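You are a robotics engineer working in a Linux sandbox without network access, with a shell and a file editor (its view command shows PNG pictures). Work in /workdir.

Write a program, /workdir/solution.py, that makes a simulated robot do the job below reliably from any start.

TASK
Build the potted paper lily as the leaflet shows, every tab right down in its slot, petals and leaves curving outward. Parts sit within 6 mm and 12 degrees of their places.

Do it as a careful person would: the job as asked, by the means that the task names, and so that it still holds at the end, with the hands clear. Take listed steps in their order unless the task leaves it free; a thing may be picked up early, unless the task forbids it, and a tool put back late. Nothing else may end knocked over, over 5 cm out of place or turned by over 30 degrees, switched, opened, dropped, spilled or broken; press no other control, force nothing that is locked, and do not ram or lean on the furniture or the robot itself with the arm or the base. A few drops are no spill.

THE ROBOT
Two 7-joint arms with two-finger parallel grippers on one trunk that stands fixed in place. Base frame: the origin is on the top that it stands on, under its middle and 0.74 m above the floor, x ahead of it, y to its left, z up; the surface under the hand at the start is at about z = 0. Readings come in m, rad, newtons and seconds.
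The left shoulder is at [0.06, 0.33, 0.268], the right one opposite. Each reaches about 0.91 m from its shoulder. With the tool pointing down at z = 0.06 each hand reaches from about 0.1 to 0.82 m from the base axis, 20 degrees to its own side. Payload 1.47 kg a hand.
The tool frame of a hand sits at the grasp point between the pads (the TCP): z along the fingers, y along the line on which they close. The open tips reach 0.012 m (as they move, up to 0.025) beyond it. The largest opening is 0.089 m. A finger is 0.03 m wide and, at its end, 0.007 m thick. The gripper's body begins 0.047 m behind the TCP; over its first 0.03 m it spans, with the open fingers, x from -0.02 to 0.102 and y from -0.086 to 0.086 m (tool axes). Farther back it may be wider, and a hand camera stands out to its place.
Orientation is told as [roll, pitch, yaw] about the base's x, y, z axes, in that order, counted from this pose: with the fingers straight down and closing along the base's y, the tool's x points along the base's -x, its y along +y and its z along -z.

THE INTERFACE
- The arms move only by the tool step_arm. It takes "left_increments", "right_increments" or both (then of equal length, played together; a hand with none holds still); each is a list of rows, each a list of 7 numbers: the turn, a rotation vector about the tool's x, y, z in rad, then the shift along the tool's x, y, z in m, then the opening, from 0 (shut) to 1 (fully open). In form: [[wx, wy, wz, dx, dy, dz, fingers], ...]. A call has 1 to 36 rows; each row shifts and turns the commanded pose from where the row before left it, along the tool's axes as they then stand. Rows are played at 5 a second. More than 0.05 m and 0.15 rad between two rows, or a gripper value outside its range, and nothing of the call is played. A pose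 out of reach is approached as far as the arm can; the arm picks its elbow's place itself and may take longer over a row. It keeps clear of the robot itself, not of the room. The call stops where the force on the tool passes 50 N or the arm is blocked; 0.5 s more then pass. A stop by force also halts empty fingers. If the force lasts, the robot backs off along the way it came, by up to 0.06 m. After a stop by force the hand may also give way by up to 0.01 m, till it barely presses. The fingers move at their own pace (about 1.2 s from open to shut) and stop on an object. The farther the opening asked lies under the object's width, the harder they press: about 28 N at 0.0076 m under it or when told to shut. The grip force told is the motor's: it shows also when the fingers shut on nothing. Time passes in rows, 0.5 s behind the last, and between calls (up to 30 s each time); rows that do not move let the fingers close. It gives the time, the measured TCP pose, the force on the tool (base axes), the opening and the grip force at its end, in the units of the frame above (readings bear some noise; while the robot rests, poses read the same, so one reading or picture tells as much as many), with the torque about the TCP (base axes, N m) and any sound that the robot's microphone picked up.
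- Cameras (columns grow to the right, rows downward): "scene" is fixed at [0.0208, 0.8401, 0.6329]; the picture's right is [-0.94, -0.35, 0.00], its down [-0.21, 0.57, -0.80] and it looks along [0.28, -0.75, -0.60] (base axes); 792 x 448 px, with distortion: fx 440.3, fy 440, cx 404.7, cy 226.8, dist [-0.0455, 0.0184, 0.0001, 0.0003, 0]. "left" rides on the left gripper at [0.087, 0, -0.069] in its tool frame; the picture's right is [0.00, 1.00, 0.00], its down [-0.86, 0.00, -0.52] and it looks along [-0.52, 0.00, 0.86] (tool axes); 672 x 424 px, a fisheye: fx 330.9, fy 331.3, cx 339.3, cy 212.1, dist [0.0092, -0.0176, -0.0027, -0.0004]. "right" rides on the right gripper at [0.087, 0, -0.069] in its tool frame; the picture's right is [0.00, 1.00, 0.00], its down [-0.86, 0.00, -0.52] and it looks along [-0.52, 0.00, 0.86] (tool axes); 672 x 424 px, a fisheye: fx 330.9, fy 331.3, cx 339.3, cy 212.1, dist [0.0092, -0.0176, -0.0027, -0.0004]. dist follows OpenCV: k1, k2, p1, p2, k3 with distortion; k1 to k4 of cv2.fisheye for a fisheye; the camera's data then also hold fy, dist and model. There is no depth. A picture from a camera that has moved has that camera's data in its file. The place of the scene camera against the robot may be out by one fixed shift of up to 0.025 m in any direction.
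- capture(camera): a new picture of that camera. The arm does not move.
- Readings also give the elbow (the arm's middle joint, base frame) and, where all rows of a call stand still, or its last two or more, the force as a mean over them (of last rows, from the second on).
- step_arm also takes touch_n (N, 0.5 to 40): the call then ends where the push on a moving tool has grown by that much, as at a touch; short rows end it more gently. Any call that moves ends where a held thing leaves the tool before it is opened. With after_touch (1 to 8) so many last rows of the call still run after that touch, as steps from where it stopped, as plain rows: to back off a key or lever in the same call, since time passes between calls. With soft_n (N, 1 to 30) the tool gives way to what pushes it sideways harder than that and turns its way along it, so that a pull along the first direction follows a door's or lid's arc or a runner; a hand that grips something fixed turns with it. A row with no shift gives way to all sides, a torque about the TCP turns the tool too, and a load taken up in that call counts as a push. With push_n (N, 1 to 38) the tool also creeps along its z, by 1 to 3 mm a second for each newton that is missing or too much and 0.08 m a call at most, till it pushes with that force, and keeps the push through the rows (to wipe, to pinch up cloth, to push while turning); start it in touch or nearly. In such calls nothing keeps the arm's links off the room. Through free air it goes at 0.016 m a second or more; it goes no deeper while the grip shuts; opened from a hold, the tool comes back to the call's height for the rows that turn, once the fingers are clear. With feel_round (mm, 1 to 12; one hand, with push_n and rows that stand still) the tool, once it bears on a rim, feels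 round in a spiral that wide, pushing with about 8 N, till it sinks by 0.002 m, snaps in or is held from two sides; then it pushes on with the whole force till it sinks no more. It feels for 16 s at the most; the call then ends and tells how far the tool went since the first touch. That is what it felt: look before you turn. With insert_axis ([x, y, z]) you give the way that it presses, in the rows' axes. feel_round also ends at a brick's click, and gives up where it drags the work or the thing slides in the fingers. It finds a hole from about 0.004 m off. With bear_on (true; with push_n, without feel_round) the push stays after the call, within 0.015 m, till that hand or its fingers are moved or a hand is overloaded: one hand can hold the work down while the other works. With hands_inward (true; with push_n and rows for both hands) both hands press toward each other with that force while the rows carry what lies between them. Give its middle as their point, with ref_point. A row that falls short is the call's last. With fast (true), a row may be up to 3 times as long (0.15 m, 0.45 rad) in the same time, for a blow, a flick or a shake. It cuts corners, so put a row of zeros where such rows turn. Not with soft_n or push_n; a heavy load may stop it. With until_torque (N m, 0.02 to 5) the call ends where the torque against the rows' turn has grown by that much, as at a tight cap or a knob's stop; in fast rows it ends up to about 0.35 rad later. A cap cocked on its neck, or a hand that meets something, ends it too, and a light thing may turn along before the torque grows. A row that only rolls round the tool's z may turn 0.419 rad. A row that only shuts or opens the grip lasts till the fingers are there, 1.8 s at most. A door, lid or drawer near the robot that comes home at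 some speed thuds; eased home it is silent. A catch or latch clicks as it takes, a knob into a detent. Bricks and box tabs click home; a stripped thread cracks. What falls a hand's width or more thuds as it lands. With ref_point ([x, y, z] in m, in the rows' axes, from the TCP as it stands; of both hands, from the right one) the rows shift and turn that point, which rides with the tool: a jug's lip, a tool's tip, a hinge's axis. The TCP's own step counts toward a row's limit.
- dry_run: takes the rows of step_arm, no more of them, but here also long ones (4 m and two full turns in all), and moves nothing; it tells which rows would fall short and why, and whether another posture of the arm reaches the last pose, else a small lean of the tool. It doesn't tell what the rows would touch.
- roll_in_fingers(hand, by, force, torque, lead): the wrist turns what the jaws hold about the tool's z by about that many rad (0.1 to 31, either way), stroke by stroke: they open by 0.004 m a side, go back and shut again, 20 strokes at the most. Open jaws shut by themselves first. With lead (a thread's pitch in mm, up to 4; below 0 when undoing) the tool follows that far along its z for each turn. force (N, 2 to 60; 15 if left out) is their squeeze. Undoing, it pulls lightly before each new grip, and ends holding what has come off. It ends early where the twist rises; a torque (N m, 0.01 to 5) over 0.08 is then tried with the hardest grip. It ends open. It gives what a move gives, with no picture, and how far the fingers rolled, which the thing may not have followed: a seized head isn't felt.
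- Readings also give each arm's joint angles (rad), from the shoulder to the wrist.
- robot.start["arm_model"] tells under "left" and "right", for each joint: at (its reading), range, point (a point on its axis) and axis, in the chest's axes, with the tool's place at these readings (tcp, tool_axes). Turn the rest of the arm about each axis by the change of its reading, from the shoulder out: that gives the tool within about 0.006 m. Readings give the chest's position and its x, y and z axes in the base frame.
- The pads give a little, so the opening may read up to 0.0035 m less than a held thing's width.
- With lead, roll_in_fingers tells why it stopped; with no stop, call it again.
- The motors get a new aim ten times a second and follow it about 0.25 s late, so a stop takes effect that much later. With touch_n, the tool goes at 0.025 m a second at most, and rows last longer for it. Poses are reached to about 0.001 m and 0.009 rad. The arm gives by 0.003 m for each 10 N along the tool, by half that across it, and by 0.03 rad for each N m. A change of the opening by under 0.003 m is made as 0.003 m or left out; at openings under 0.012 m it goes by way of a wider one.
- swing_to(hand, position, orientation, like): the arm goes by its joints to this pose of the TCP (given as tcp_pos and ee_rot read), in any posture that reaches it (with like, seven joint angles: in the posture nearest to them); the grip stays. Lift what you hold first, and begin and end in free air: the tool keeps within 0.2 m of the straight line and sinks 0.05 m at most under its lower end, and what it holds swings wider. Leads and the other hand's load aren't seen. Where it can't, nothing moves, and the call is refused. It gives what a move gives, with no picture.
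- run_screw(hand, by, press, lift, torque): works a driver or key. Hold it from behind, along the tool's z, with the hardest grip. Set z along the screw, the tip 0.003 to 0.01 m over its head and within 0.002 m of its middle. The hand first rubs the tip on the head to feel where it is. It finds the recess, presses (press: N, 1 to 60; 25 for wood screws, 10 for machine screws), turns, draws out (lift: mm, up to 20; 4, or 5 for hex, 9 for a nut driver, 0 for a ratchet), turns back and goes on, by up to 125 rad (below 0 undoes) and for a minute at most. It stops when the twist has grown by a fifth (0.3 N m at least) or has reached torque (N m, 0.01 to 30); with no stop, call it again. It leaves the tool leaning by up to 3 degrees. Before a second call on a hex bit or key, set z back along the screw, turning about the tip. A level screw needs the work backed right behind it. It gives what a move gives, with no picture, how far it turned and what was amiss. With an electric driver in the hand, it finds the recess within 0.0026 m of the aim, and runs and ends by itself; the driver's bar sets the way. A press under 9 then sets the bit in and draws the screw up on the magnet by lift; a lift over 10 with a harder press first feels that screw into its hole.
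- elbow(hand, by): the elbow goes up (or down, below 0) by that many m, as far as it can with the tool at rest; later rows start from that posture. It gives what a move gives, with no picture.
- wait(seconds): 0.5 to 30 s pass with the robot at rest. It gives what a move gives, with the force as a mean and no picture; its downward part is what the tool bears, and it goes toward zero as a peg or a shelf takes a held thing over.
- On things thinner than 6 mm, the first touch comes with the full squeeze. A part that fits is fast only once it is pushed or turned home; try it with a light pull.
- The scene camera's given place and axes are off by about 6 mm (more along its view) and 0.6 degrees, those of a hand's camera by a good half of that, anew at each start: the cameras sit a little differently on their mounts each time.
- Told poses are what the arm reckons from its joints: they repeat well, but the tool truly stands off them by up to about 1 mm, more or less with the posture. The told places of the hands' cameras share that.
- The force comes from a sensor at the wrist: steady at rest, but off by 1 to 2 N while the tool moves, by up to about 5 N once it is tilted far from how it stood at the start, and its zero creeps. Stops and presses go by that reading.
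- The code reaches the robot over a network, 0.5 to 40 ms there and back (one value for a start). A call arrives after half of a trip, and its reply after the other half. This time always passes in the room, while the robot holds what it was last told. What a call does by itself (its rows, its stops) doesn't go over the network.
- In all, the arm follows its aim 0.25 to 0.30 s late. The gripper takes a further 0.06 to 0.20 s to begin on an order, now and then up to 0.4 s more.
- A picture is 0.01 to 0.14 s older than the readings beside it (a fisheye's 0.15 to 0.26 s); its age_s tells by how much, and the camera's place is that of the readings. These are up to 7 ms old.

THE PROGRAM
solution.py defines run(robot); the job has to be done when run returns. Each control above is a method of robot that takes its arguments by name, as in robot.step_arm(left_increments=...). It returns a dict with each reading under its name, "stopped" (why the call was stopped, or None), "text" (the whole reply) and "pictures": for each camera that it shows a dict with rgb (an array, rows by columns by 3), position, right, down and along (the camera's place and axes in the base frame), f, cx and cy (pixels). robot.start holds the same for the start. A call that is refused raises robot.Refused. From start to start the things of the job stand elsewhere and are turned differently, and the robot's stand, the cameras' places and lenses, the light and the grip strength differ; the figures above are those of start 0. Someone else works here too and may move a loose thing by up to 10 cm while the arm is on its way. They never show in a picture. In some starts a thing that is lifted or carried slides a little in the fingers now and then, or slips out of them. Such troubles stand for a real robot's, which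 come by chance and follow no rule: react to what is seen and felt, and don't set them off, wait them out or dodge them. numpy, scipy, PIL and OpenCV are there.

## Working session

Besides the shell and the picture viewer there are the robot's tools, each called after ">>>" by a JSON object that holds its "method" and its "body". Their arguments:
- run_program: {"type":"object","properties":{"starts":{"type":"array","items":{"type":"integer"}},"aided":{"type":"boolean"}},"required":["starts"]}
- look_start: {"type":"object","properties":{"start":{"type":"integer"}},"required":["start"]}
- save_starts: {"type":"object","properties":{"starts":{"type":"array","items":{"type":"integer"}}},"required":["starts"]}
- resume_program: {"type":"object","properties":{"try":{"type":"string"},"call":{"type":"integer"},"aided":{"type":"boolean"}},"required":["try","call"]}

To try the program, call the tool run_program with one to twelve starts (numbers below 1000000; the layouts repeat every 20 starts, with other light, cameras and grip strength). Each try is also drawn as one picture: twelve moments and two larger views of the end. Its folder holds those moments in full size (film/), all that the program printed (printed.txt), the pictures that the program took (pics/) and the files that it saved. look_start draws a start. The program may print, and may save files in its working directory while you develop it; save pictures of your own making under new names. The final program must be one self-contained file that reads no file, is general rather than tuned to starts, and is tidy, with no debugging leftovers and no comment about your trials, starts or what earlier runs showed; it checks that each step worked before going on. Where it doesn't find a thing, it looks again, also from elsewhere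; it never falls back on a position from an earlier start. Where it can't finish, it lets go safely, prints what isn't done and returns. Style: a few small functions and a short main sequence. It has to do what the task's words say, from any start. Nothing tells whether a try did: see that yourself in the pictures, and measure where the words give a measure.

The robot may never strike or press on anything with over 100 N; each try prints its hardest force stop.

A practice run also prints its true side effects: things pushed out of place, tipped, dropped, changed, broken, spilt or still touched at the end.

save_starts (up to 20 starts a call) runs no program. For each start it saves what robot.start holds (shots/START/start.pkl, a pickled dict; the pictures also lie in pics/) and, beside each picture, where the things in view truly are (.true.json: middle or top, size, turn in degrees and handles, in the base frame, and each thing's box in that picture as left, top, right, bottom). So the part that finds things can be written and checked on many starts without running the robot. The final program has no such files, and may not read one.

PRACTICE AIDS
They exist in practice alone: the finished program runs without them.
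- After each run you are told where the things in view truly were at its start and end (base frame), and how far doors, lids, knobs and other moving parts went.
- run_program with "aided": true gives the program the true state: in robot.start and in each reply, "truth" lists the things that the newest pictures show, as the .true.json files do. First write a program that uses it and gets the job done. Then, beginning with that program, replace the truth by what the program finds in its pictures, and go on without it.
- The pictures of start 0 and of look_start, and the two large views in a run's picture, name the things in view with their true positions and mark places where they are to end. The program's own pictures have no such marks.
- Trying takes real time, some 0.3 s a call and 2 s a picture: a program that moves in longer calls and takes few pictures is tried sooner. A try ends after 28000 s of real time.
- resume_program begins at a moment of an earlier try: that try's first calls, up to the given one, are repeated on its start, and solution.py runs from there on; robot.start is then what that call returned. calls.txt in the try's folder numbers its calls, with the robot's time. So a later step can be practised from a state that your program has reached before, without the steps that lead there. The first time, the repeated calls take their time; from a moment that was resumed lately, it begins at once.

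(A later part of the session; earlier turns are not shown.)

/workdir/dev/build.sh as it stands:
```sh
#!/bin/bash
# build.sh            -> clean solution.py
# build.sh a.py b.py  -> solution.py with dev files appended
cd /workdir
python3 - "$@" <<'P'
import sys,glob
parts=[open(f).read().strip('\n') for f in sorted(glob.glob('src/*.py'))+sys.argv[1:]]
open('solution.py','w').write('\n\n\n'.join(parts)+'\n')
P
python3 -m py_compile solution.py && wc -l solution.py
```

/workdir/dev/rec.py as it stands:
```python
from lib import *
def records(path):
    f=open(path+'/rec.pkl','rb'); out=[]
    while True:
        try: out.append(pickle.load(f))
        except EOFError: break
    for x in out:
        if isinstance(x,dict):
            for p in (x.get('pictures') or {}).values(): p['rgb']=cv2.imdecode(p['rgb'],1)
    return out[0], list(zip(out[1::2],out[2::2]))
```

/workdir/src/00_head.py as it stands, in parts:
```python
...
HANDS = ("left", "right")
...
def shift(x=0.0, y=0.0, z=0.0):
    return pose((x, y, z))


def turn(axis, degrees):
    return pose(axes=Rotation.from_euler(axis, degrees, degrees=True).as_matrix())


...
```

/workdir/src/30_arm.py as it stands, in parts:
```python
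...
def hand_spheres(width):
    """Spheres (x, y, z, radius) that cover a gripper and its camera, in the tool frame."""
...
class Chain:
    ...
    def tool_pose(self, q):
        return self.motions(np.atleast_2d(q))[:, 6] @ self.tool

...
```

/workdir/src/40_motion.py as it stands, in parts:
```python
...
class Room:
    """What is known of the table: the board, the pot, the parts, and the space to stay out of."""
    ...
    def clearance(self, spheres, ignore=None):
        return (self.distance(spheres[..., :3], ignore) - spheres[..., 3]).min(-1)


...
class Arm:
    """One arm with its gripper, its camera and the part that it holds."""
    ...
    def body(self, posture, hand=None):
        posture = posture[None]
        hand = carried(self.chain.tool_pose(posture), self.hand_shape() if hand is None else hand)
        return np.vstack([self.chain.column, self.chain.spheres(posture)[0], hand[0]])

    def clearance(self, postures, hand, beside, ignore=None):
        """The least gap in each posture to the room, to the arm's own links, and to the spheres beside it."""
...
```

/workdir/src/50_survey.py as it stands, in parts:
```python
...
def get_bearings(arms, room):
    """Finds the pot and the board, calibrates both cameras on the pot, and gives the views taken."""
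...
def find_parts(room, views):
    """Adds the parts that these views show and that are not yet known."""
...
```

```bash
cd /workdir && sed -n '28,400p' runs/009_start0/log.txt | cut -c1-170
```

```text
39 capture right
costs leaf spray [[0.7]
 [0.3]] [[0.9]
 [0.4]]
chosen [ 0.41  -0.104  0.051] right right True
40 59.3 step_ r [331.4  44.2 171.1] q [ 0.61 -0.06  0.18  2.37  0.7   0.73 -2.52] F [0.1, 0.5, -0.2] w 0.0847 0.1  
41 61.5 swing r [ 409.1 -137.9  109.6] q [ 0.37 -0.08  0.11  2.52  0.14  0.65 -1.22] F [0.1, 0.2, -0.1] w 0.0847 0.1 dq 0.004 
43 capture right
   refit 0 leaf spray shares [[0.949]] moved [ 1.395  1.48  -2.416] [-0.73  -2.7   -1.085] 
44 63.5 step_ r [ 410.6 -133.5   95. ] q [ 0.37 -0.01  0.13  2.49  0.06  0.65 -1.12] F [-0.1, 0.2, 0.0] w 0.0847 0.1  
45 67.5 step_ r [ 410.5 -132.2   53.7] q [ 0.37  0.1   0.13  2.51  0.05  0.51 -1.11] F [-0.5, 0.0, 0.0] w 0.0847 0.0  
46 69.3 step_ r [ 410.4 -132.4   53.8] q [ 0.37  0.1   0.13  2.51  0.05  0.52 -1.11] F [-0.1, -0.2, 0.1] w 0.0724 27.3  
47 71.9 step_ r [ 410.5 -131.3   72.3] q [ 0.37  0.05  0.13  2.5   0.06  0.57 -1.11] F [-0.1, 0.1, 0.0] w 0.0724 27.5  
48 72.8 step_ r [ 410.5 -131.6   89. ] q [ 0.37  0.    0.13  2.49  0.06  0.63 -1.12] F [0.1, 0.4, -0.3] w 0.0724 27.9  
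49 74.7 swing r [315.6 -35.6 127.6] q [ 0.64 -0.16  0.18  2.55  0.16  0.68 -0.87] F [0.1, 0.2, 0.1] w 0.0724 27.4 dq 0.018 
51 capture right
   refit 1 leaf spray shares [[0.922]] moved [-0.074  0.122 -0.056] [0.172 0.287 0.603] 
   hole [0.2 0.9 0. ] [337.536  79.859]
52 77.5 step_ r [314.3 -18.1 123.5] q [ 0.64 -0.06  0.24  2.44  0.02  0.77 -0.69] F [0.4, 0.2, -0.1] w 0.0724 26.9  
53 79.0 step_ r [314.9 -17.5 115.5] q [ 0.64 -0.04  0.24  2.44  0.02  0.74 -0.68] F [0.0, 0.3, 0.0] w 0.0724 27.2  
54 80.4 step_ r [314.9 -17.8 114.5] q [ 0.64 -0.04  0.24  2.44  0.01  0.74 -0.68] F [-0.2, 0.2, -0.1] w 0.0724 27.2  
   lower 16.0 [ 0.068 -0.371 15.657] [-0.03 -0.16  0.06]
55 81.7 step_ r [314.9 -17.8 114.5] q [ 0.64 -0.04  0.24  2.44  0.01  0.74 -0.68] F [-0.3, 0.1, 0.1] w 0.0724 27.6  
   lower 15.3 [ 0.068 -0.371 15.657] [-0.03 -0.17  0.08]
56 83.0 step_ r [314.8 -17.5 113.6] q [ 0.64 -0.04  0.24  2.44  0.01  0.74 -0.68] F [0.1, 0.0, 0.1] w 0.0724 27.7  
   lower 14.6 [-0.032 -0.071 14.757] [ 0.18 -0.16  0.04]
57 84.4 step_ r [314.9 -17.7 112.4] q [ 0.64 -0.04  0.24  2.45  0.01  0.74 -0.68] F [0.3, 0.0, -0.1] w 0.0724 26.9  
   lower 13.9 [ 0.068 -0.271 13.557] [ 0.25 -0.07  0.16]
58 85.7 step_ r [314.9 -17.7 112.4] q [ 0.64 -0.04  0.24  2.45  0.01  0.74 -0.68] F [0.1, -0.1, 0.0] w 0.0724 27.2  
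   lower 13.2 [ 0.068 -0.271 13.557] [ 0.25 -0.09  0.19]
59 87.0 step_ r [314.6 -17.6 111.3] q [ 0.64 -0.04  0.24  2.45  0.01  0.73 -0.68] F [0.2, 0.2, 0.2] w 0.0724 27.1  
   lower 12.5 [-0.232 -0.171 12.457] [ 0.23 -0.08  0.1 ]
60 88.4 step_ r [314.9 -17.6 110.2] q [ 0.64 -0.03  0.24  2.45  0.01  0.73 -0.68] F [0.2, 0.1, -0.2] w 0.0724 27.3  
   lower 11.8 [ 0.068 -0.171 11.357] [0.18 0.04 0.01]
61 89.7 step_ r [314.9 -17.6 110.2] q [ 0.64 -0.03  0.24  2.45  0.01  0.73 -0.68] F [0.1, 0.1, -0.2] w 0.0724 28.2  
   lower 11.1 [ 0.068 -0.171 11.357] [0.17 0.04 0.03]
62 91.0 step_ r [314.9 -17.5 109.3] q [ 0.64 -0.03  0.24  2.45  0.01  0.73 -0.68] F [0.2, 0.3, -0.1] w 0.0724 27.2  
   lower 10.4 [ 0.068 -0.071 10.457] [ 0.13  0.03 -0.01]
63 92.4 step_ r [315.  -17.5 108.4] q [ 0.64 -0.03  0.24  2.45  0.01  0.72 -0.68] F [-0.1, 0.2, 0.2] w 0.0724 27.6  
   lower 9.0 [ 0.168 -0.071  9.557] [ 0.12  0.06 -0.05]
64 93.7 step_ r [314.8 -17.5 106.5] q [ 0.64 -0.02  0.24  2.45  0.01  0.72 -0.68] F [0.2, 0.0, 0.2] w 0.0724 26.9  
   lower 7.5 [-0.032 -0.071  7.657] [0.16 0.05 0.11]
65 95.0 step_ r [314.5 -17.7 104.9] q [ 0.64 -0.02  0.24  2.45  0.01  0.71 -0.68] F [0.2, -0.1, -0.2] w 0.0724 27.2  
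   lower 6.0 [-0.332 -0.271  6.057] [ 0.25 -0.04  0.05]
66 96.4 step_ r [314.6 -17.6 103.1] q [ 0.64 -0.02  0.24  2.46  0.    0.71 -0.67] F [0.1, 0.3, 0.0] w 0.0724 26.9  
   lower 4.5 [-0.232 -0.171  4.257] [ 0.26 -0.01  0.1 ]
67 97.7 step_ r [314.6 -17.5 101.9] q [ 0.64 -0.01  0.24  2.46  0.    0.7  -0.67] F [-0.1, 0.1, -0.2] w 0.0724 27.0  
   lower 3.0 [-0.232 -0.071  3.057] [ 0.24 -0.06  0.01]
68 99.0 step_ r [315.  -17.6 100.1] q [ 0.64 -0.01  0.24  2.46  0.    0.7  -0.67] F [0.0, 0.2, 0.1] w 0.0724 27.6  
   lower 1.5 [ 0.168 -0.171  1.257] [ 0.18 -0.01  0.01]
69 100.3 step_ r [314.7 -17.6  98.7] q [ 0.64 -0.    0.24  2.46  0.    0.69 -0.67] F [0.0, 0.4, 0.1] w 0.0724 27.3  
   lower 0.0 [-0.132 -0.171 -0.143] [ 0.16 -0.06 -0.1 ]
70 101.7 step_ r [314.6 -17.6  97.9] q [ 0.64 -0.    0.24  2.46  0.    0.69 -0.67] F [-0.2, 0.1, 0.0] w 0.0724 27.7  
   lower -1.5 [-0.232 -0.171 -0.943] [ 0.14 -0.05  0.09]
71 102.8 step_ r [314.8 -17.6  96.7] q [ 0.64 -0.    0.24  2.46  0.    0.69 -0.67] F [0.2, 0.0, 0.0] w 0.0845 0.1  
72 105.0 step_ r [314.6 -17.9 141.6] q [ 0.64 -0.1   0.24  2.42  0.03  0.83 -0.7 ] F [-0.2, 0.2, -0.4] w 0.0845 0.1  
74 capture right
   refit 2 leaf spray shares [[0.954]] moved [-1.914  0.293  3.192] [0.234 5.744 0.082] 
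   seat leaf spray [-1.52   0.972  2.208] [0.304 5.7   0.115]
costs stamen bunch [[0.8]
 [0.6]] [[2.3]
 [2.4]]
chosen [0.471 0.183 0.019] right right True
75 109.5 step_ r [314.6 -17.8 141.5] q [ 0.64 -0.1   0.24  2.42  0.03  0.83 -0.7 ] F [0.1, 0.3, 0.1] w 0.0244 0.0  
76 111.2 swing r [439.9  77.  177. ] q [ 0.72  0.37  0.18  1.71 -0.24  1.12 -0.95] F [-0.3, 0.4, -0.1] w 0.0244 0.1 dq 0.009 
77 112.5 swing r [471.1 185.   93.5] q [ 0.85  0.86  0.15  1.17 -0.28  1.2  -1.1 ] F [0.0, 0.2, 0.1] w 0.0244 0.0 dq 0.022 
79 capture right
   refit 3 stamen bunch shares [[0.78]] moved [ 1.018 -0.358 -0.943] [ 0.167 -0.371 -0.37 ] 
80 114.6 step_ r [471.6 180.8  78. ] q [ 0.85  0.86  0.14  1.21 -0.29  1.15 -1.09] F [-0.1, 0.6, -0.2] w 0.0244 0.1  
81 118.5 step_ r [475.3 176.   37.5] q [ 0.84  0.91  0.14  1.24 -0.31  1.07 -1.08] F [-0.3, 0.2, 0.4] w 0.0244 0.0  
82 119.8 step_ r [475.3 176.   37.7] q [ 0.84  0.91  0.14  1.24 -0.31  1.07 -1.08] F [-0.3, 0.2, -0.1] w 0.0136 28.2  
83 122.4 step_ r [475.2 175.6  56.5] q [ 0.84  0.88  0.14  1.24 -0.3   1.1  -1.09] F [0.0, 0.1, -0.2] w 0.0136 27.9  
84 123.3 step_ r [475.3 175.9  73.6] q [ 0.84  0.86  0.15  1.23 -0.3   1.13 -1.09] F [-0.3, 0.1, 0.1] w 0.0136 27.9  
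85 126.1 swing r [373.5  84.6 271.4] q [ 0.37  0.51  0.32  1.42  0.58  1.71 -2.  ] F [0.1, 0.4, -0.2] w 0.0136 27.2 dq 0.046 
86 127.3 swing r [332.   63.9 185.8] q [ 0.37  0.57  0.16  1.77  0.94  1.7  -2.43] F [0.5, 0.3, 0.1] w 0.0136 28.0 dq 0.012 
88 capture right
   refit 4 stamen bunch shares [[0.737 0.707 0.391 0.404]] moved [-0.74  -0.464  0.212] [0.034 0.055 1.778] 
   hole [0.1 0.3 0. ] [342.414 338.194]
89 129.4 step_ r [332.9  63.3 184.5] q [ 0.36  0.55  0.16  1.81  0.96  1.68 -2.43] F [0.4, 0.5, 0.2] w 0.0136 27.8  
90 131.0 step_ r [332.5  63.1 176.6] q [ 0.36  0.56  0.16  1.81  0.96  1.66 -2.44] F [0.4, 0.3, 0.5] w 0.0136 28.2  
91 132.3 step_ r [332.5  63.2 175.7] q [ 0.36  0.57  0.16  1.81  0.96  1.66 -2.45] F [0.2, 0.1, 0.3] w 0.0136 27.7  
   lower 16.0 [ 0.027 -0.599 15.788] [0.   0.08 0.01]
92 133.6 step_ r [332.5  63.2 175.7] q [ 0.36  0.57  0.16  1.81  0.96  1.66 -2.45] F [0.3, 0.3, 0.5] w 0.0136 28.3  
   lower 15.3 [ 0.027 -0.599 15.788] [-0.01  0.07  0.01]
93 135.0 step_ r [332.6  63.2 174.7] q [ 0.36  0.57  0.16  1.81  0.96  1.66 -2.45] F [0.4, 0.3, 0.2] w 0.0136 28.3  
   lower 14.6 [ 0.127 -0.599 14.788] [0.06 0.04 0.07]
94 136.3 step_ r [332.3  63.3 173.4] q [ 0.36  0.57  0.16  1.81  0.96  1.66 -2.45] F [0.4, 0.1, 0.4] w 0.0136 28.4  
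   lower 13.9 [-0.173 -0.499 13.488] [0.05 0.02 0.09]
95 137.6 step_ r [332.7  63.1 172.3] q [ 0.36  0.57  0.16  1.81  0.96  1.66 -2.45] F [0.4, 0.2, 0.2] w 0.0136 27.4  
   lower 13.2 [ 0.227 -0.699 12.388] [0.01 0.01 0.03]
96 139.0 step_ r [332.7  63.1 172.3] q [ 0.36  0.57  0.16  1.81  0.96  1.66 -2.45] F [0.2, 0.3, 0.2] w 0.0136 27.7  
   lower 12.5 [ 0.227 -0.699 12.388] [0.01 0.02 0.05]
97 140.3 step_ r [332.5  64.2 171.5] q [ 0.36  0.58  0.16  1.81  0.96  1.66 -2.45] F [0.3, 0.1, 0.1] w 0.0136 28.0  
   lower 11.8 [ 0.027  0.401 11.588] [-0.04 -0.05  0.08]
98 141.6 step_ r [332.2  64.1 170.4] q [ 0.36  0.58  0.16  1.81  0.96  1.66 -2.45] F [0.6, 0.3, 0.3] w 0.0136 28.1  
   lower 11.1 [-0.273  0.301 10.488] [-0.02 -0.05  0.03]
99 142.9 step_ r [332.2  64.1 170.4] q [ 0.36  0.58  0.16  1.81  0.96  1.66 -2.45] F [0.4, 0.1, 0.4] w 0.0136 27.8  
   lower 10.4 [-0.273  0.301 10.488] [-0.03 -0.01  0.03]
100 144.3 step_ r [331.8  64.  168.6] q [ 0.36  0.58  0.16  1.81  0.96  1.66 -2.46] F [-0.8, 2.2, 0.9] w 0.0136 27.9  
   lower 9.0 [-0.673  0.201  8.688] [-0.81  1.48  0.94]
101 145.6 step_ r [331.8  64.2 167.4] q [ 0.36  0.58  0.16  1.81  0.96  1.65 -2.46] F [0.3, 1.1, 0.1] w 0.0136 27.6  
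   lower 7.5 [-0.673  0.401  7.488] [-0.36  1.01  0.16]
102 146.9 step_ r [331.8  63.7 165.6] q [ 0.36  0.59  0.16  1.81  0.96  1.65 -2.46] F [0.1, 3.0, 1.0] w 0.0136 27.9  
   lower 6.0 [-0.673 -0.099  5.688] [-0.4  2.5  1. ]
103 148.3 step_ r [331.5  63.9 164.3] q [ 0.36  0.59  0.16  1.81  0.96  1.65 -2.46] F [0.4, 1.4, 0.0] w 0.0136 27.9  
   lower 4.5 [-0.973  0.101  4.388] [0.01 1.37 0.18]
104 149.6 step_ r [331.6  64.1 163.3] q [ 0.36  0.59  0.16  1.81  0.95  1.65 -2.46] F [0.2, 0.6, 0.1] w 0.0136 27.7  
   lower 3.0 [-0.873  0.301  3.388] [-0.05  0.43 -0.07]
105 150.9 step_ r [331.8  63.9 161.1] q [ 0.36  0.6   0.16  1.81  0.95  1.64 -2.47] F [0.4, 0.7, -0.1] w 0.0136 27.4  
   lower 1.5 [-0.673  0.101  1.188] [-0.08  0.74 -0.05]
106 152.3 step_ r [331.7  63.6 160.2] q [ 0.36  0.6   0.16  1.81  0.95  1.64 -2.47] F [0.1, 2.8, 1.2] w 0.0136 28.2  
   lower 0.0 [-0.773 -0.199  0.288] [-0.15  2.37  0.99]
107 153.6 step_ r [331.6  63.8 158.1] q [ 0.36  0.6   0.16  1.81  0.95  1.64 -2.47] F [0.4, 1.5, -0.1] w 0.0136 27.9  
   lower -1.5 [-0.873  0.001 -1.812] [ 0.04  1.32 -0.02]
108 154.7 step_ r [331.6  63.8 158.1] q [ 0.36  0.6   0.16  1.81  0.95  1.64 -2.47] F [0.6, 0.4, 0.0] w 0.0244 0.1  
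109 156.9 step_ r [368.7  40.6 169.9] q [ 0.31  0.64  0.14  1.7   0.91  1.73 -2.45] F [0.4, 0.3, 0.2] w 0.0244 0.0  
111 capture right
   refit 5 stamen bunch shares [[0.815]] moved [0.276 0.149 0.094] [-0.223 -0.106  0.171] 
   seat stamen bunch [ 0.038 -0.286 -1.705] [-0.168 -0.089 30.126]
costs petal at 0 degrees [[   0.6    0.4    0.3 1000.     0.3    0.4]
 [   0.4    0.6    0.9    0.2    1.8    0.6]] [[ 0.5  1.1  7.4 22.   7.3  8.2]
 [ 0.3  0.5  7.6  7.   7.4 23.2]]
chosen [0.244 0.487 0.012] right left False
112 163.3 swing r [ 356.  -144.5  297.8] q [ 0.24 -0.13 -0.01  2.02  0.45  1.7  -2.  ] F [0.1, 0.2, -0.2] w 0.0244 0.0 dq 0.098 
113 164.9 swing r [ 270.2 -326.6  360. ] q [-0.06 -0.91  0.04  2.36  0.03  1.68 -1.6 ] F [0.0, 0.3, 0.0] w 0.0244 0.1 dq 0.031 
114 167.5 step_ l [269.8 474.1 359.9] q [-0.32 -0.76 -0.17  2.28 -0.11  1.61  0.33] F [0.0, -0.1, 0.1] w 0.0176 0.0  
115 169.8 swing l [294.4 493.5  85.3] q [-0.48 -0.38 -0.17  2.87 -0.04  0.64 -1.05] F [-0.1, -0.4, 0.4] w 0.0176 0.1 dq 0.007 
117 capture left
   refit 6 petal shares [[0.829]] moved [-1.083 -0.429  1.913] [-1.34   1.983  1.312] 
118 171.8 step_ l [294.5 495.5  70.3] q [-0.48 -0.3  -0.16  2.87 -0.03  0.59 -1.01] F [-0.1, 0.0, 0.3] w 0.0176 0.0  
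119 175.8 step_ l [294.5 494.6  29.8] q [-0.46 -0.14 -0.18  2.88  0.02  0.41 -1.04] F [-0.1, 0.0, 0.1] w 0.0176 0.1  
120 177.1 step_ l [294.8 494.7  28.8] q [-0.45 -0.13 -0.18  2.88  0.02  0.4  -1.05] F [-0.2, -0.1, 0.1] w 0.0055 26.9  
121 179.4 step_ l [294.  494.3  47.2] q [-0.47 -0.22 -0.17  2.88 -0.01  0.49 -1.02] F [-0.1, 0.1, -0.1] w 0.0055 26.8  
122 180.4 step_ l [294.  494.2  64.5] q [-0.48 -0.28 -0.17  2.87 -0.03  0.57 -1.01] F [0.2, -0.1, 0.0] w 0.0055 26.1  
123 185.7 swing l [412.9 252.3 248.4] q [ 0.04 -0.53 -0.04  2.56  0.48  0.99 -0.07] F [0.4, -0.8, -0.5] w 0.0055 27.2 dq 0.005 
124 187.9 swing l [308.7 -52.2 337.5] q [ 0.47 -0.49  0.25  2.45  1.17  0.87  1.2 ] F [1.7, -1.2, 0.3] w 0.0055 27.0 dq 0.007 
125 189.5 swing l [ 171.1 -105.3  136.1] q [ 0.82 -0.09  0.33  2.61  1.77  0.61  0.93] F [1.5, -1.6, 0.1] w 0.0055 27.3 dq 0.045 
126 190.7 step_ r [ 270.2 -326.6  360. ] q [-0.05 -0.9   0.04  2.36  0.03  1.68 -1.6 ] F [-0.1, 0.3, -0.3] w 0.0473 0.1  
127 192.4 swing r [ 204.4 -195.3  232.3] q [ 0.34 -1.22 -0.16  2.92  0.36  1.42 -2.44] F [0.3, 0.3, 0.3] w 0.0473 0.1 dq 0.037 
129 capture right
   refit 7 petal shares [[0.874]] moved [ 2.981 -0.755 -1.062] [ 3.77  -1.979 11.165] 
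130 194.4 step_ r [ 204.6 -195.6  232.4] q [ 0.34 -1.22 -0.16  2.92  0.36  1.42 -2.44] F [0.2, 0.1, 0.0] w 0.0473 0.0  
131 196.4 swing r [ 414.6 -329.2  349.4] q [ 0.11 -1.07 -0.03  2.86 -0.57  0.54 -1.66] F [-0.2, -0.2, -0.2] w 0.0473 0.0 dq 0.014 
132 198.2 swing r [ 411.8 -180.3  388.2] q [-0.07 -0.93  0.08  2.81 -1.52 -0.32 -0.87] F [0.0, 0.2, 0.2] w 0.0473 0.1 dq 0.027 
133 swing_to REFUSED it found no way there; nothing moved
!! SETBACK swing_to was refused: it found no way there; nothing moved
134 200.1 swing r [ 438.5 -394.7  440.5] q [-0.04 -0.92  0.04  2.59 -0.76  0.68 -1.21] F [0.0, 0.3, -0.2] w 0.0473 0.0 dq 0.014 
135 202.0 swing r [ 270.2 -325.9  359.8] q [-0.06 -0.91  0.04  2.36  0.03  1.68 -1.6 ] F [-0.5, 0.1, -0.1] w 0.0473 0.1 dq 0.031 
136 207.0 swing l [197.7 -24.9 152.3] q [ 0.9  -0.18  0.13  2.49  0.51  0.9  -0.42] F [0.7, -0.4, 0.3] w 0.0055 27.3 dq 0.038 
137 208.8 swing l [ 96.4 -79.3  96.3] q [ 1.1  -0.01  0.38  2.49  0.    0.6  -1.42] F [0.0, 0.1, -0.6] w 0.0055 26.8 dq 0.034 
138 212.8 step_ l [ 96.9 -81.8  46.8] q [ 1.1   0.14  0.37  2.5  -0.12  0.45 -1.33] F [0.3, 0.0, 0.0] w 0.0055 26.6  
139 214.1 step_ l [ 96.9 -81.8  46.7] q [ 1.1   0.14  0.37  2.5  -0.12  0.45 -1.33] F [0.2, 0.1, 0.1] w 0.018 0.0  
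140 216.2 step_ l [ 96.3 -79.3  91.8] q [ 1.09  0.    0.4   2.49 -0.    0.59 -1.41] F [0.0, 0.6, -0.2] w 0.018 0.1  
141 218.1 swing l [352.6 118.1 323.6] q [ 0.44 -0.47  0.18  2.23  0.03  1.3  -0.7 ] F [-0.3, 0.0, -0.2] w 0.018 0.1 dq 0.011 
142 220.0 swing l [269.3 473.2 359.6] q [-0.34 -0.77 -0.16  2.29 -0.11  1.61  0.33] F [0.1, 0.1, 0.0] w 0.018 0.2 dq 0.013 
143 223.1 swing l [273.5 475.1 316.2] q [-0.21 -0.48 -0.02  2.26 -0.37  1.76  2.4 ] F [0.3, -0.4, 0.7] w 0.018 0.1 dq 0.020 
145 capture left
146 225.6 swing l [281.9 308.2 322.8] q [ 0.34 -0.78  0.14  2.44 -0.32  1.66  1.97] F [-0.9, -0.3, 0.6] w 0.018 0.1 dq 0.029 
147 226.9 swing l [205.5 195.3 315.8] q [ 0.82 -1.1   0.35  2.63 -0.24  1.55  1.51] F [-1.6, -0.8, 0.4] w 0.018 0.1 dq 0.021 
149 capture left
150 229.3 swing l [280.1 302.9 340.2] q [ 0.22 -0.93  0.1   2.46 -0.16  1.58  0.9 ] F [-0.6, -0.1, -0.4] w 0.018 0.0 dq 0.026 
151 230.9 swing l [269.5 473.9 360.4] q [-0.33 -0.77 -0.16  2.29 -0.11  1.61  0.33] F [-0.4, 0.1, 0.1] w 0.018 0.2 dq 0.008 
152 232.7 swing r [ 274.1 -363.9  316.2] q [ 0.63 -0.63 -0.7   2.21 -0.08  1.9  -2.5 ] F [0.4, 0.0, 0.3] w 0.0473 0.1 dq 0.004 
154 capture right
155 236.2 swing r [273.4 -85.7 315.6] q [ 0.39 -0.36  0.1   2.18  0.48  1.63 -2.19] F [0.3, -0.1, 0.1] w 0.0473 0.0 dq 0.012 
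157 capture right
costs petal at 0 degrees [[   0.6    0.4    0.3 1000.     0.3    0.4]
 [   0.3    0.6    0.8    0.2    1.7    0.5]] [[0.5 1.2 6.7 6.9 6.4 8.3]
 [0.3 0.5 8.  7.1 6.8 8.4]]
chosen [0.291 0.304 0.066] right right True
158 247.3 step_ r [273.4 -85.7 315.6] q [ 0.39 -0.36  0.1   2.18  0.48  1.63 -2.19] F [0.4, 0.3, 0.2] w 0.0473 0.1  
159 248.8 swing r [357.7  97.6 281. ] q [ 0.72  0.3   0.15  1.51  0.22  1.52 -2.06] F [0.5, 0.2, -0.2] w 0.0473 0.2 dq 0.033 
160 250.3 swing r [309.9 304.6 150.4] q [ 1.07  0.95  0.21  0.84 -0.08  1.41 -1.93] F [-0.1, 0.3, -0.2] w 0.0473 0.1 dq 0.060 
162 capture right
   refit 8 petal shares [[0.946]] moved [ 2.649  0.224 -2.363] [ 0.321 -3.699 -0.366] 
163 252.3 step_ r [305.  303.8 135.4] q [ 1.09  0.88  0.18  1.   -0.12  1.29 -1.88] F [0.5, -0.2, -0.2] w 0.0473 0.1  
164 256.3 step_ r [303.  304.   95.3] q [ 1.11  0.91  0.15  1.07 -0.09  1.19 -1.9 ] F [0.1, 0.3, 0.1] w 0.0473 0.1  
165 257.9 step_ r [303.  304.   95.4] q [ 1.11  0.91  0.15  1.07 -0.09  1.19 -1.9 ] F [0.2, 0.3, 0.2] w 0.0341 13.1  
166 260.5 step_ r [302.6 303.7 112.9] q [ 1.11  0.89  0.15  1.05 -0.09  1.23 -1.9 ] F [0.3, 0.2, -0.2] w 0.0341 13.1  
167 261.6 step_ r [302.8 303.9 130.1] q [ 1.11  0.88  0.15  1.02 -0.09  1.27 -1.9 ] F [0.2, 0.3, 0.0] w 0.0341 12.4  
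168 264.8 swing r [427.  -19.8 255.9] q [ 0.63  0.19 -0.03  1.71  0.21  1.46 -1.44] F [0.3, 0.1, 0.1] w 0.0341 12.6 dq 0.022 
169 267.0 swing r [315.7 -24.5 214.6] q [ 0.65 -0.29  0.18  2.39  0.15  0.96 -0.83] F [0.1, 0.2, -0.2] w 0.0341 13.4 dq 0.006 
171 capture right
   refit 9 petal shares [[0.802]] moved [-0.693  1.867  0.488] [ 1.089  1.817 -0.073] 
   hole [0.2 0.6 0. ] [336.962  62.811]
172 269.5 step_ r [314.8  19.2 219.4] q [ 0.66 -0.09  0.27  2.15  0.02  1.11 -0.64] F [0.1, -0.1, -0.1] w 0.0341 12.7  
173 271.1 step_ r [315.7  19.6 212. ] q [ 0.66 -0.08  0.27  2.16  0.02  1.09 -0.64] F [0.1, 0.2, 0.0] w 0.0341 12.8  
174 272.4 step_ r [315.6  19.4 211.2] q [ 0.66 -0.08  0.27  2.17  0.02  1.09 -0.64] F [0.0, 0.2, -0.2] w 0.0341 12.5  
   lower 16.0 [ 0.454  0.099 16.548] [0.03 0.01 0.12]
175 273.7 step_ r [315.7  19.5 210.1] q [ 0.66 -0.08  0.27  2.17  0.02  1.08 -0.64] F [0.1, 0.1, 0.0] w 0.0341 12.8  
   lower 15.3 [ 0.554  0.199 15.448] [-0.02 -0.07  0.16]
176 275.1 step_ r [315.7  19.6 209. ] q [ 0.66 -0.08  0.27  2.17  0.02  1.08 -0.64] F [0.1, 0.0, 0.0] w 0.0341 12.8  
   lower 14.6 [ 0.554  0.299 14.348] [ 0.02 -0.09  0.12]
177 276.4 step_ r [315.7  19.6 209. ] q [ 0.66 -0.08  0.27  2.17  0.02  1.08 -0.64] F [0.5, 0.2, 0.0] w 0.0341 12.5  
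   lower 13.9 [ 0.554  0.299 14.348] [ 0.04 -0.08  0.14]
178 277.7 step_ r [315.6  19.5 208. ] q [ 0.66 -0.07  0.27  2.17  0.02  1.08 -0.64] F [0.3, 0.2, 0.0] w 0.0341 12.7  
   lower 13.2 [ 0.454  0.199 13.348] [ 0.14 -0.07  0.11]
179 279.1 step_ r [315.4  19.5 207.1] q [ 0.66 -0.07  0.27  2.17  0.02  1.07 -0.64] F [0.2, 0.0, -0.1] w 0.0341 12.9  
   lower 12.5 [ 0.254  0.199 12.448] [ 0.12 -0.12  0.18]
180 280.4 step_ r [315.4  19.5 207.2] q [ 0.66 -0.07  0.27  2.17  0.02  1.08 -0.64] F [0.4, 0.2, 0.1] w 0.0341 12.9  
   lower 11.8 [ 0.254  0.199 12.548] [ 0.15 -0.11  0.12]
181 281.7 step_ r [315.6  19.5 206.1] q [ 0.66 -0.07  0.28  2.18  0.02  1.07 -0.64] F [0.2, 0.2, -0.1] w 0.0341 12.7  
   lower 11.1 [ 0.454  0.199 11.448] [0.08 0.01 0.07]
182 283.1 step_ r [315.5  19.6 204.9] q [ 0.66 -0.07  0.28  2.18  0.02  1.07 -0.64] F [0.1, 0.2, -0.1] w 0.0341 13.2  
   lower 10.4 [ 0.354  0.299 10.248] [ 0.06 -0.08  0.18]
183 284.4 step_ r [315.5  19.4 203.9] q [ 0.66 -0.07  0.28  2.18  0.02  1.06 -0.64] F [0.1, 0.0, 0.2] w 0.0341 13.3  
   lower 9.0 [0.354 0.099 9.248] [ 0.05 -0.09  0.25]
184 285.7 step_ r [315.5  19.6 202.9] q [ 0.66 -0.07  0.28  2.18  0.02  1.06 -0.64] F [0.3, 0.2, -0.2] w 0.0341 12.3  
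   lower 7.5 [0.354 0.299 8.248] [ 0.1  -0.12  0.13]
185 287.1 step_ r [315.5  19.4 200.7] q [ 0.66 -0.07  0.28  2.18  0.01  1.06 -0.64] F [0.2, 0.3, -0.3] w 0.0341 12.8  
   lower 6.0 [0.354 0.099 6.048] [ 0.08 -0.07  0.16]
186 288.4 step_ r [315.5  19.4 199.7] q [ 0.66 -0.06  0.28  2.19  0.01  1.05 -0.64] F [0.3, 0.0, 0.3] w 0.0341 12.5  
   lower 4.5 [0.354 0.099 5.048] [ 0.1  -0.14  0.22]
187 289.7 step_ r [315.2  19.5 197.8] q [ 0.66 -0.06  0.28  2.19  0.01  1.05 -0.64] F [0.2, 0.2, -0.1] w 0.0341 12.7  
   lower 3.0 [0.054 0.199 3.148] [ 0.   -0.04  0.17]
188 291.1 step_ r [315.4  19.5 196.5] q [ 0.66 -0.06  0.28  2.19  0.01  1.04 -0.64] F [0.2, 0.1, 0.0] w 0.0341 12.4  
   lower 1.5 [0.254 0.199 1.848] [-0.01 -0.15  0.18]
189 292.4 step_ r [315.4  19.4 195.1] q [ 0.66 -0.06  0.28  2.2   0.01  1.04 -0.64] F [0.4, -0.7, 1.2] w 0.0341 13.0  
   lower 0.0 [0.254 0.099 0.448] [ 0.07 -0.68  1.28]
190 293.7 step_ r [315.2  19.1 194.9] q [ 0.66 -0.06  0.28  2.2   0.01  1.03 -0.64] F [0.6, -1.5, 3.3] w 0.0341 13.5  
   lower -1.5 [ 0.054 -0.201  0.248] [ 0.47 -1.63  3.68]
191 294.8 step_ r [314.9  18.8 193.3] q [ 0.66 -0.06  0.28  2.2   0.02  1.04 -0.64] F [0.1, 0.4, 0.0] w 0.0473 0.0  
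192 297.0 step_ r [316.5  20.4 238.4] q [ 0.66 -0.1   0.27  2.11  0.03  1.17 -0.65] F [0.1, 0.0, -0.2] w 0.0473 0.0  
194 capture right
   refit 10 petal shares [[0.961]] moved [ 0.317 -0.032 -0.68 ] [-0.235 -1.653  0.486] 
   seat petal at 0 degrees [ 0.745  1.091 -0.441] [ 0.081 -1.674  0.391]
costs petal at 120 degrees [[0.4 0.3 3.6 0.3 0.8]
 [0.7 0.5 1.  1.3 0.7]] [[ 0.5  6.6  6.8  6.3  8.3]
 [ 0.3 10.4  7.1  6.8  8.4]]
chosen [ 0.134 -0.216  0.014] left right False
195 302.0 step_ r [316.4  20.4 238.1] q [ 0.66 -0.1   0.27  2.11  0.03  1.17 -0.65] F [0.2, -0.1, 0.0] w 0.0185 0.0  
196 303.4 swing r [227.3 -57.2 235.8] q [ 0.8  -0.54  0.21  2.51  0.08  1.16 -0.89] F [0.3, 0.1, 0.3] w 0.0185 0.1 dq 0.009 
197 304.7 swing r [ 127.5 -156.1   87.1] q [ 0.89 -0.58  0.22  2.96  0.27  1.03 -0.62] F [0.1, 0.2, -0.2] w 0.0185 0.0 dq 0.005 
199 capture right
   refit 11 petal shares [[0.817]] moved [ 0.987 -4.618  0.608] [-3.812 -0.099  3.235] 
200 306.8 step_ r [ 127.9 -155.8   87.3] q [ 0.88 -0.58  0.22  2.96  0.27  1.03 -0.62] F [0.2, 0.2, 0.2] w 0.0185 0.0  
201 309.2 swing r [164.4 116.  116.3] q [ 0.28 -0.04  1.11  2.55  1.23  0.24 -1.37] F [0.3, 0.2, 0.2] w 0.0185 0.1 dq 0.011 
202 310.8 swing r [161.4  69.9 122.9] q [-0.13  0.51  1.74  2.48  1.87 -0.54 -2.09] F [0.1, 0.1, 0.1] w 0.0185 0.1 dq 0.056 
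203 312.1 swing r [ 122.  -172.5   84.4] q [-0.5   1.05  1.97  2.85  2.21 -1.05 -2.32] F [0.3, 0.5, 0.2] w 0.0185 0.0 dq 0.026 
205 capture right
   refit 12 petal shares [[0.829]] moved [0.297 0.152 1.251] [ 0.781  0.173 -0.567] 
206 314.5 step_ r [ 121.3 -173.4   70.6] q [-0.54  0.93  1.94  2.86  2.23 -0.92 -2.4 ] F [0.1, 0.0, -0.1] w 0.0185 0.1  
207 318.4 step_ r [ 114.5 -172.6   30. ] q [-0.46  0.61  1.77  2.86  2.31 -0.59 -2.53] F [0.2, 0.1, 0.0] w 0.0185 0.1  
208 319.8 step_ r [ 114.6 -172.6   29.9] q [-0.46  0.61  1.77  2.86  2.3  -0.59 -2.53] F [0.1, -0.1, -0.1] w 0.0055 26.8  
209 322.3 step_ r [ 114.7 -172.2   46.3] q [-0.52  0.7   1.86  2.86  2.3  -0.7  -2.5 ] F [0.1, 0.1, 0.0] w 0.0055 27.5  
210 323.1 step_ r [ 114.7 -172.2   46.2] q [-0.52  0.7   1.86  2.86  2.3  -0.7  -2.5 ] F [-0.1, 0.2, 0.0] w 0.0055 26.5  
211 329.8 swing r [114.4 -43.6 165.2] q [-0.44  0.63  2.26  2.59  2.29 -0.87 -1.99] F [0.5, 0.1, 0.0] w 0.0055 26.6 dq 0.065 
212 swing_to REFUSED it found no way there; nothing moved
!! SETBACK swing_to was refused: it found no way there; nothing moved
213 333.9 swing r [245.4 219.7 276.1] q [-0.15  0.53  1.68  2.12  1.67 -0.3  -2.06] F [0.3, 0.2, 0.5] w 0.0055 26.9 dq 0.043 
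214 swing_to REFUSED it found no way there; nothing moved
!! SETBACK swing_to was refused: it found no way there; nothing moved
215 swing_to REFUSED it found no way there; nothing moved
!! SETBACK swing_to was refused: it found no way there; nothing moved
216 336.6 swing r [258.7 220.1 229.4] q [ 0.13  0.17  1.11  2.19  1.5   0.26 -1.48] F [0.2, 0.2, 0.7] w 0.0055 26.9 dq 0.021 
217 339.2 swing r [108.4  65.7 102.2] q [ 0.42 -0.01  0.87  2.47  0.59  0.77 -1.43] F [0.7, 0.2, 0.0] w 0.0055 27.3 dq 0.073 
218 340.7 swing r [153.8  -4.9  97. ] q [ 0.79 -0.22  0.43  2.67  0.41  0.72 -0.84] F [0.0, 0.1, 0.1] w 0.0055 27.3 dq 0.008 
219 344.8 step_ r [145.8  -1.6  53.8] q [ 0.8  -0.07  0.46  2.7   0.41  0.54 -0.83] F [-0.2, 0.6, 0.7] w 0.0055 26.6  stopped in row 17 (right hand): the force on the too
!! SETBACK the right arm stopped in row 17 (right hand): the force on the tool changed by as much as was asked; the commanded pose now lies on the row's line, as far alon
```

View /workdir/runs/009_start0/tiles.png

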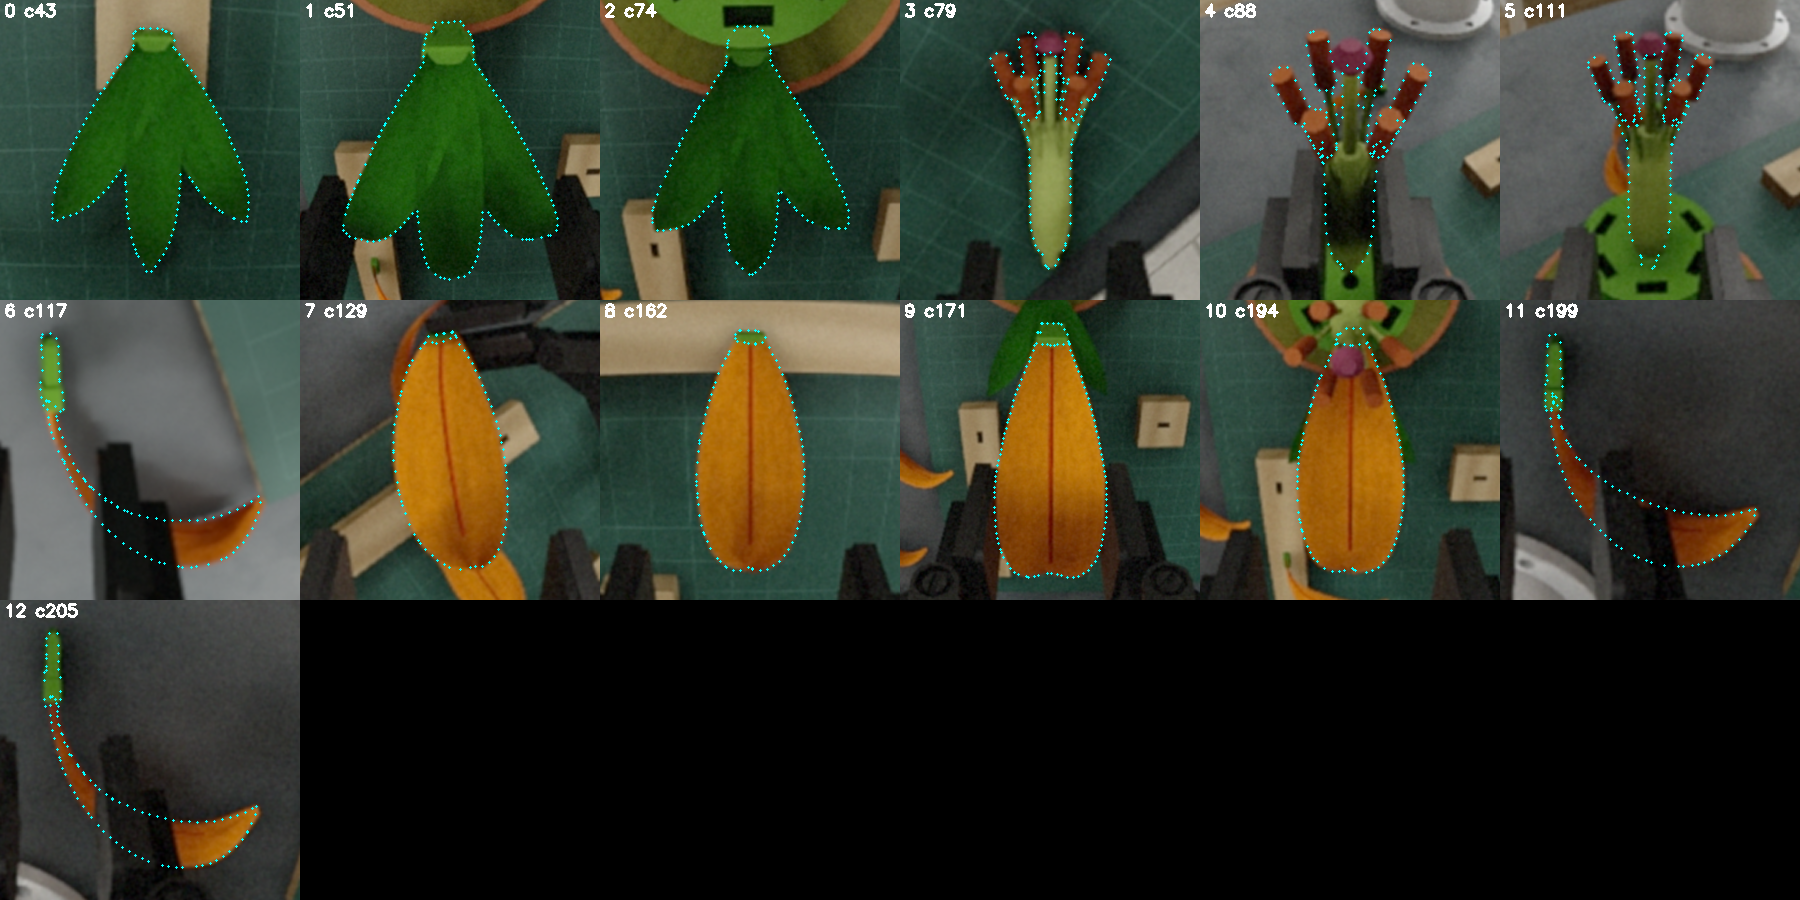

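```bash
cd /workdir/dev && python3 - <<'P'
from rec import *
s,R=records('../runs/009_start0')
class F: start=s
rd=dict(s); room=Room(); L,Rr=[Arm(F,rd,room,h) for h in HANDS]; L.other,Rr.other=Rr,L
room.pot=shift(.315,.075)@turn('z',-90); room.board=shift(.315,.075)
for i,((name,kw),r) in enumerate(R):
    if isinstance(r,str):
        a=L if kw['hand']=='left' else Rr
        q0=a.posture; q1=np.array(kw['like']); Q=np.linspace(q0,q1,9); T=a.chain.tool_pose(Q)[:,:3,3]
        print(i+1,q0,q1); print(T.T*1000); print(a.clearance(Q,hand_spheres(.02),a.other.body(a.other.posture))*1000)
    else: rd.update(r)
P
cd ..; grep -v "lower\|step_\|swing\|capture" runs/009_start3/log.txt | cut -c1-170 | head -30; grep lower runs/009_start3/log.txt | head -30
```

```text
133 [-0.068 -0.932  0.077  2.812 -1.522 -0.321 -0.873] [-0.311 -0.793  0.214  2.755 -2.474 -1.225 -0.08 ]
[[ 411.858  395.071  374.494  350.31   322.834  292.536  260.039  226.119  191.683]
 [-180.316 -163.311 -150.962 -144.045 -142.98  -147.809 -158.207 -173.511 -192.773]
 [ 387.594  368.886  346.81   322.936  298.97   276.643  257.606  243.324  234.986]]
[75.254 77.441 80.344 82.273 76.904 75.008 49.94  25.7    7.913]
212 [-0.44   0.627  2.255  2.59   2.286 -0.869 -1.986] [-0.209  0.374  1.453  2.234  1.913  0.35  -0.514]
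[[114.056 113.732 118.376 127.948 142.028 159.858 180.413 202.488 224.8  ]
 [-43.183  -1.66   39.364  78.901 115.932 149.485 178.688 202.823 221.349]
 [165.595 159.4   157.452 159.847 166.661 177.913 193.527 213.287 236.813]]
[42.515 30.675 49.877 62.716 78.453 83.632 69.828 64.828 74.259]
214 [-0.154  0.527  1.684  2.121  1.67  -0.305 -2.059] [ 0.059  0.397  1.189  1.891  1.252  0.162 -2.182]
[[245.551 259.962 274.14  287.97  301.354 314.222 326.525 338.242 349.374]
 [219.497 231.59  242.283 251.571 259.454 265.935 271.02  274.715 277.022]
 [275.752 281.922 288.634 295.832 303.448 311.403 319.614 327.994 336.456]]
[ 80.78   87.698  96.768 107.434 119.219 131.752 131.632 125.856 120.819]
215 [-0.154  0.527  1.684  2.121  1.67  -0.305 -2.059] [-0.089 -0.188  0.853  2.24   0.844  0.69  -1.82 ]
[[245.551 268.018 289.288 309.337 328.204 345.845 362.013 376.183 387.552]
 [219.497 223.703 221.895 213.932 199.657 178.958 151.833 118.453  79.207]
 [275.752 267.706 261.551 257.022 254.084 252.938 253.945 257.512 263.947]]
[ 80.78   95.685 115.347 138.1   141.649 131.947 118.471 112.294 117.069]
costs leaf spray [[0.3]
 [0.3]] [[0.5]
 [0.4]]
chosen [ 0.409 -0.003  0.05 ] right right True
   refit 0 leaf spray shares [[0.911]] moved [ 1.202  0.103 -2.071] [ 0.802 -2.282 -0.047] 
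   refit 1 leaf spray shares [[0.87]] moved [-0.629 -0.029 -0.272] [-0.16  -0.631 -1.165] 
   hole [-0.4 -0.8  0. ] [347.467  83.8  ]
   refit 2 leaf spray shares [[0.941]] moved [-2.231 -0.212  4.66 ] [-0.013  7.073  0.129] 
   seat leaf spray [-2.405 -1.15   3.579] [-0.     6.924  0.06 ]
!! SETBACK the leaf spray does not sit right
costs leaf spray [[0.4]
 [0.4]] [[20.7]
 [ 5.7]]
chosen [0.311 0.146 0.114] right left False
!! SETBACK the leaf spray is not where it should be
   refit 3 leaf spray shares [[0.368 0.38  0.333]] moved [0. 0. 0.] [-0.  0.  0.] FAIL
costs leaf spray [[0.6]
 [0.6]] [[5.6]
 [5.3]]
chosen [0.315 0.13  0.12 ] right left False
   refit 4 leaf spray shares [[0.154 0.531 0.553   nan 0.722]] moved [ 43.615 -16.734   5.336] [ -8.326 -59.326  -2.297] 
   refit 5 leaf spray shares [[0.155 0.406 0.458 0.586 0.39 ]] moved [-3.198 17.313  4.204] [ 21.377 -45.917 -24.901] 
!! SETBACK the leaf spray is not where it should be
   refit 6 leaf spray shares [[0.296 0.08  0.203 0.474 0.348]] moved [ 0. -0.  0.] [-0.  0. -0.] FAIL
costs leaf spray [[1000]
 [1000]] [[5.7]
 [5.3]]
chosen [0.319 0.118 0.104] right left False
   refit 7 leaf spray shares [[0.353 0.647]] moved [-0.939 12.655 -5.374] [17.674 11.702 19.655] 
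!! SETBACK the left hand cannot get at the leaf spray
   lower 16.0 [-0.112 -0.051 15.669] [-0.11 -0.05 -0.01]
   lower 15.3 [-0.112 -0.051 15.769] [-0.14 -0.07 -0.03]
   lower 14.6 [-0.112  0.049 14.669] [ 0.11 -0.05 -0.12]
   lower 13.9 [-0.112  0.349 13.569] [ 0.09 -0.11  0.03]
   lower 13.2 [-0.112  0.349 13.569] [ 0.05 -0.08  0.09]
   lower 12.5 [-0.212  0.249 12.669] [ 0.16 -0.05  0.13]
   lower 11.8 [-0.212 -0.051 11.669] [0.05 0.1  0.09]
   lower 11.1 [-0.212 -0.051 11.669] [0.02 0.1  0.08]
   lower 10.4 [-0.112 -0.151 10.469] [ 0.13 -0.28 -0.15]
   lower 9.0 [-0.212  0.049  9.169] [ 0.34  0.1  -0.08]
   lower 7.5 [-0.212  0.149  7.369] [0.03 0.07 0.04]
   lower 6.0 [-0.112  0.149  6.069] [ 0.27 -0.23  0.12]
   lower 4.5 [-0.212 -0.051  4.069] [ 0.13 -0.16  0.06]
   lower 3.0 [-0.212  0.249  2.969] [ 0.39 -0.17 -0.04]
   lower 1.5 [-0.312  0.149  1.669] [-0.08  0.12 -0.1 ]
   lower 0.0 [-0.112 -0.151 -0.331] [ 0.07 -0.34  0.28]
   lower -1.5 [-0.212 -0.151 -0.931] [ 0.31 -0.41  0.54]
```

```bash
cd /workdir && cat > dev/e6.py <<'E'
def _run(robot):
    room, readings = Room(), dict(robot.start)
    arms = left, right = [Arm(robot, readings, room, hand) for hand in HANDS]
    left.other, right.other = right, left
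    find_parts(room, get_bearings(arms, room))
    pickle.dump((room.pot, room.board, [(p.kind.name, p.frame) for p in room.parts], [a.rest for a in arms], [a.mount for a in arms]), open('room.pkl', 'wb'))
    print(len(room.parts), 'parts')
E
dev/build.sh dev/debug.py dev/e6.py
```

```text
1353 solution.py
```

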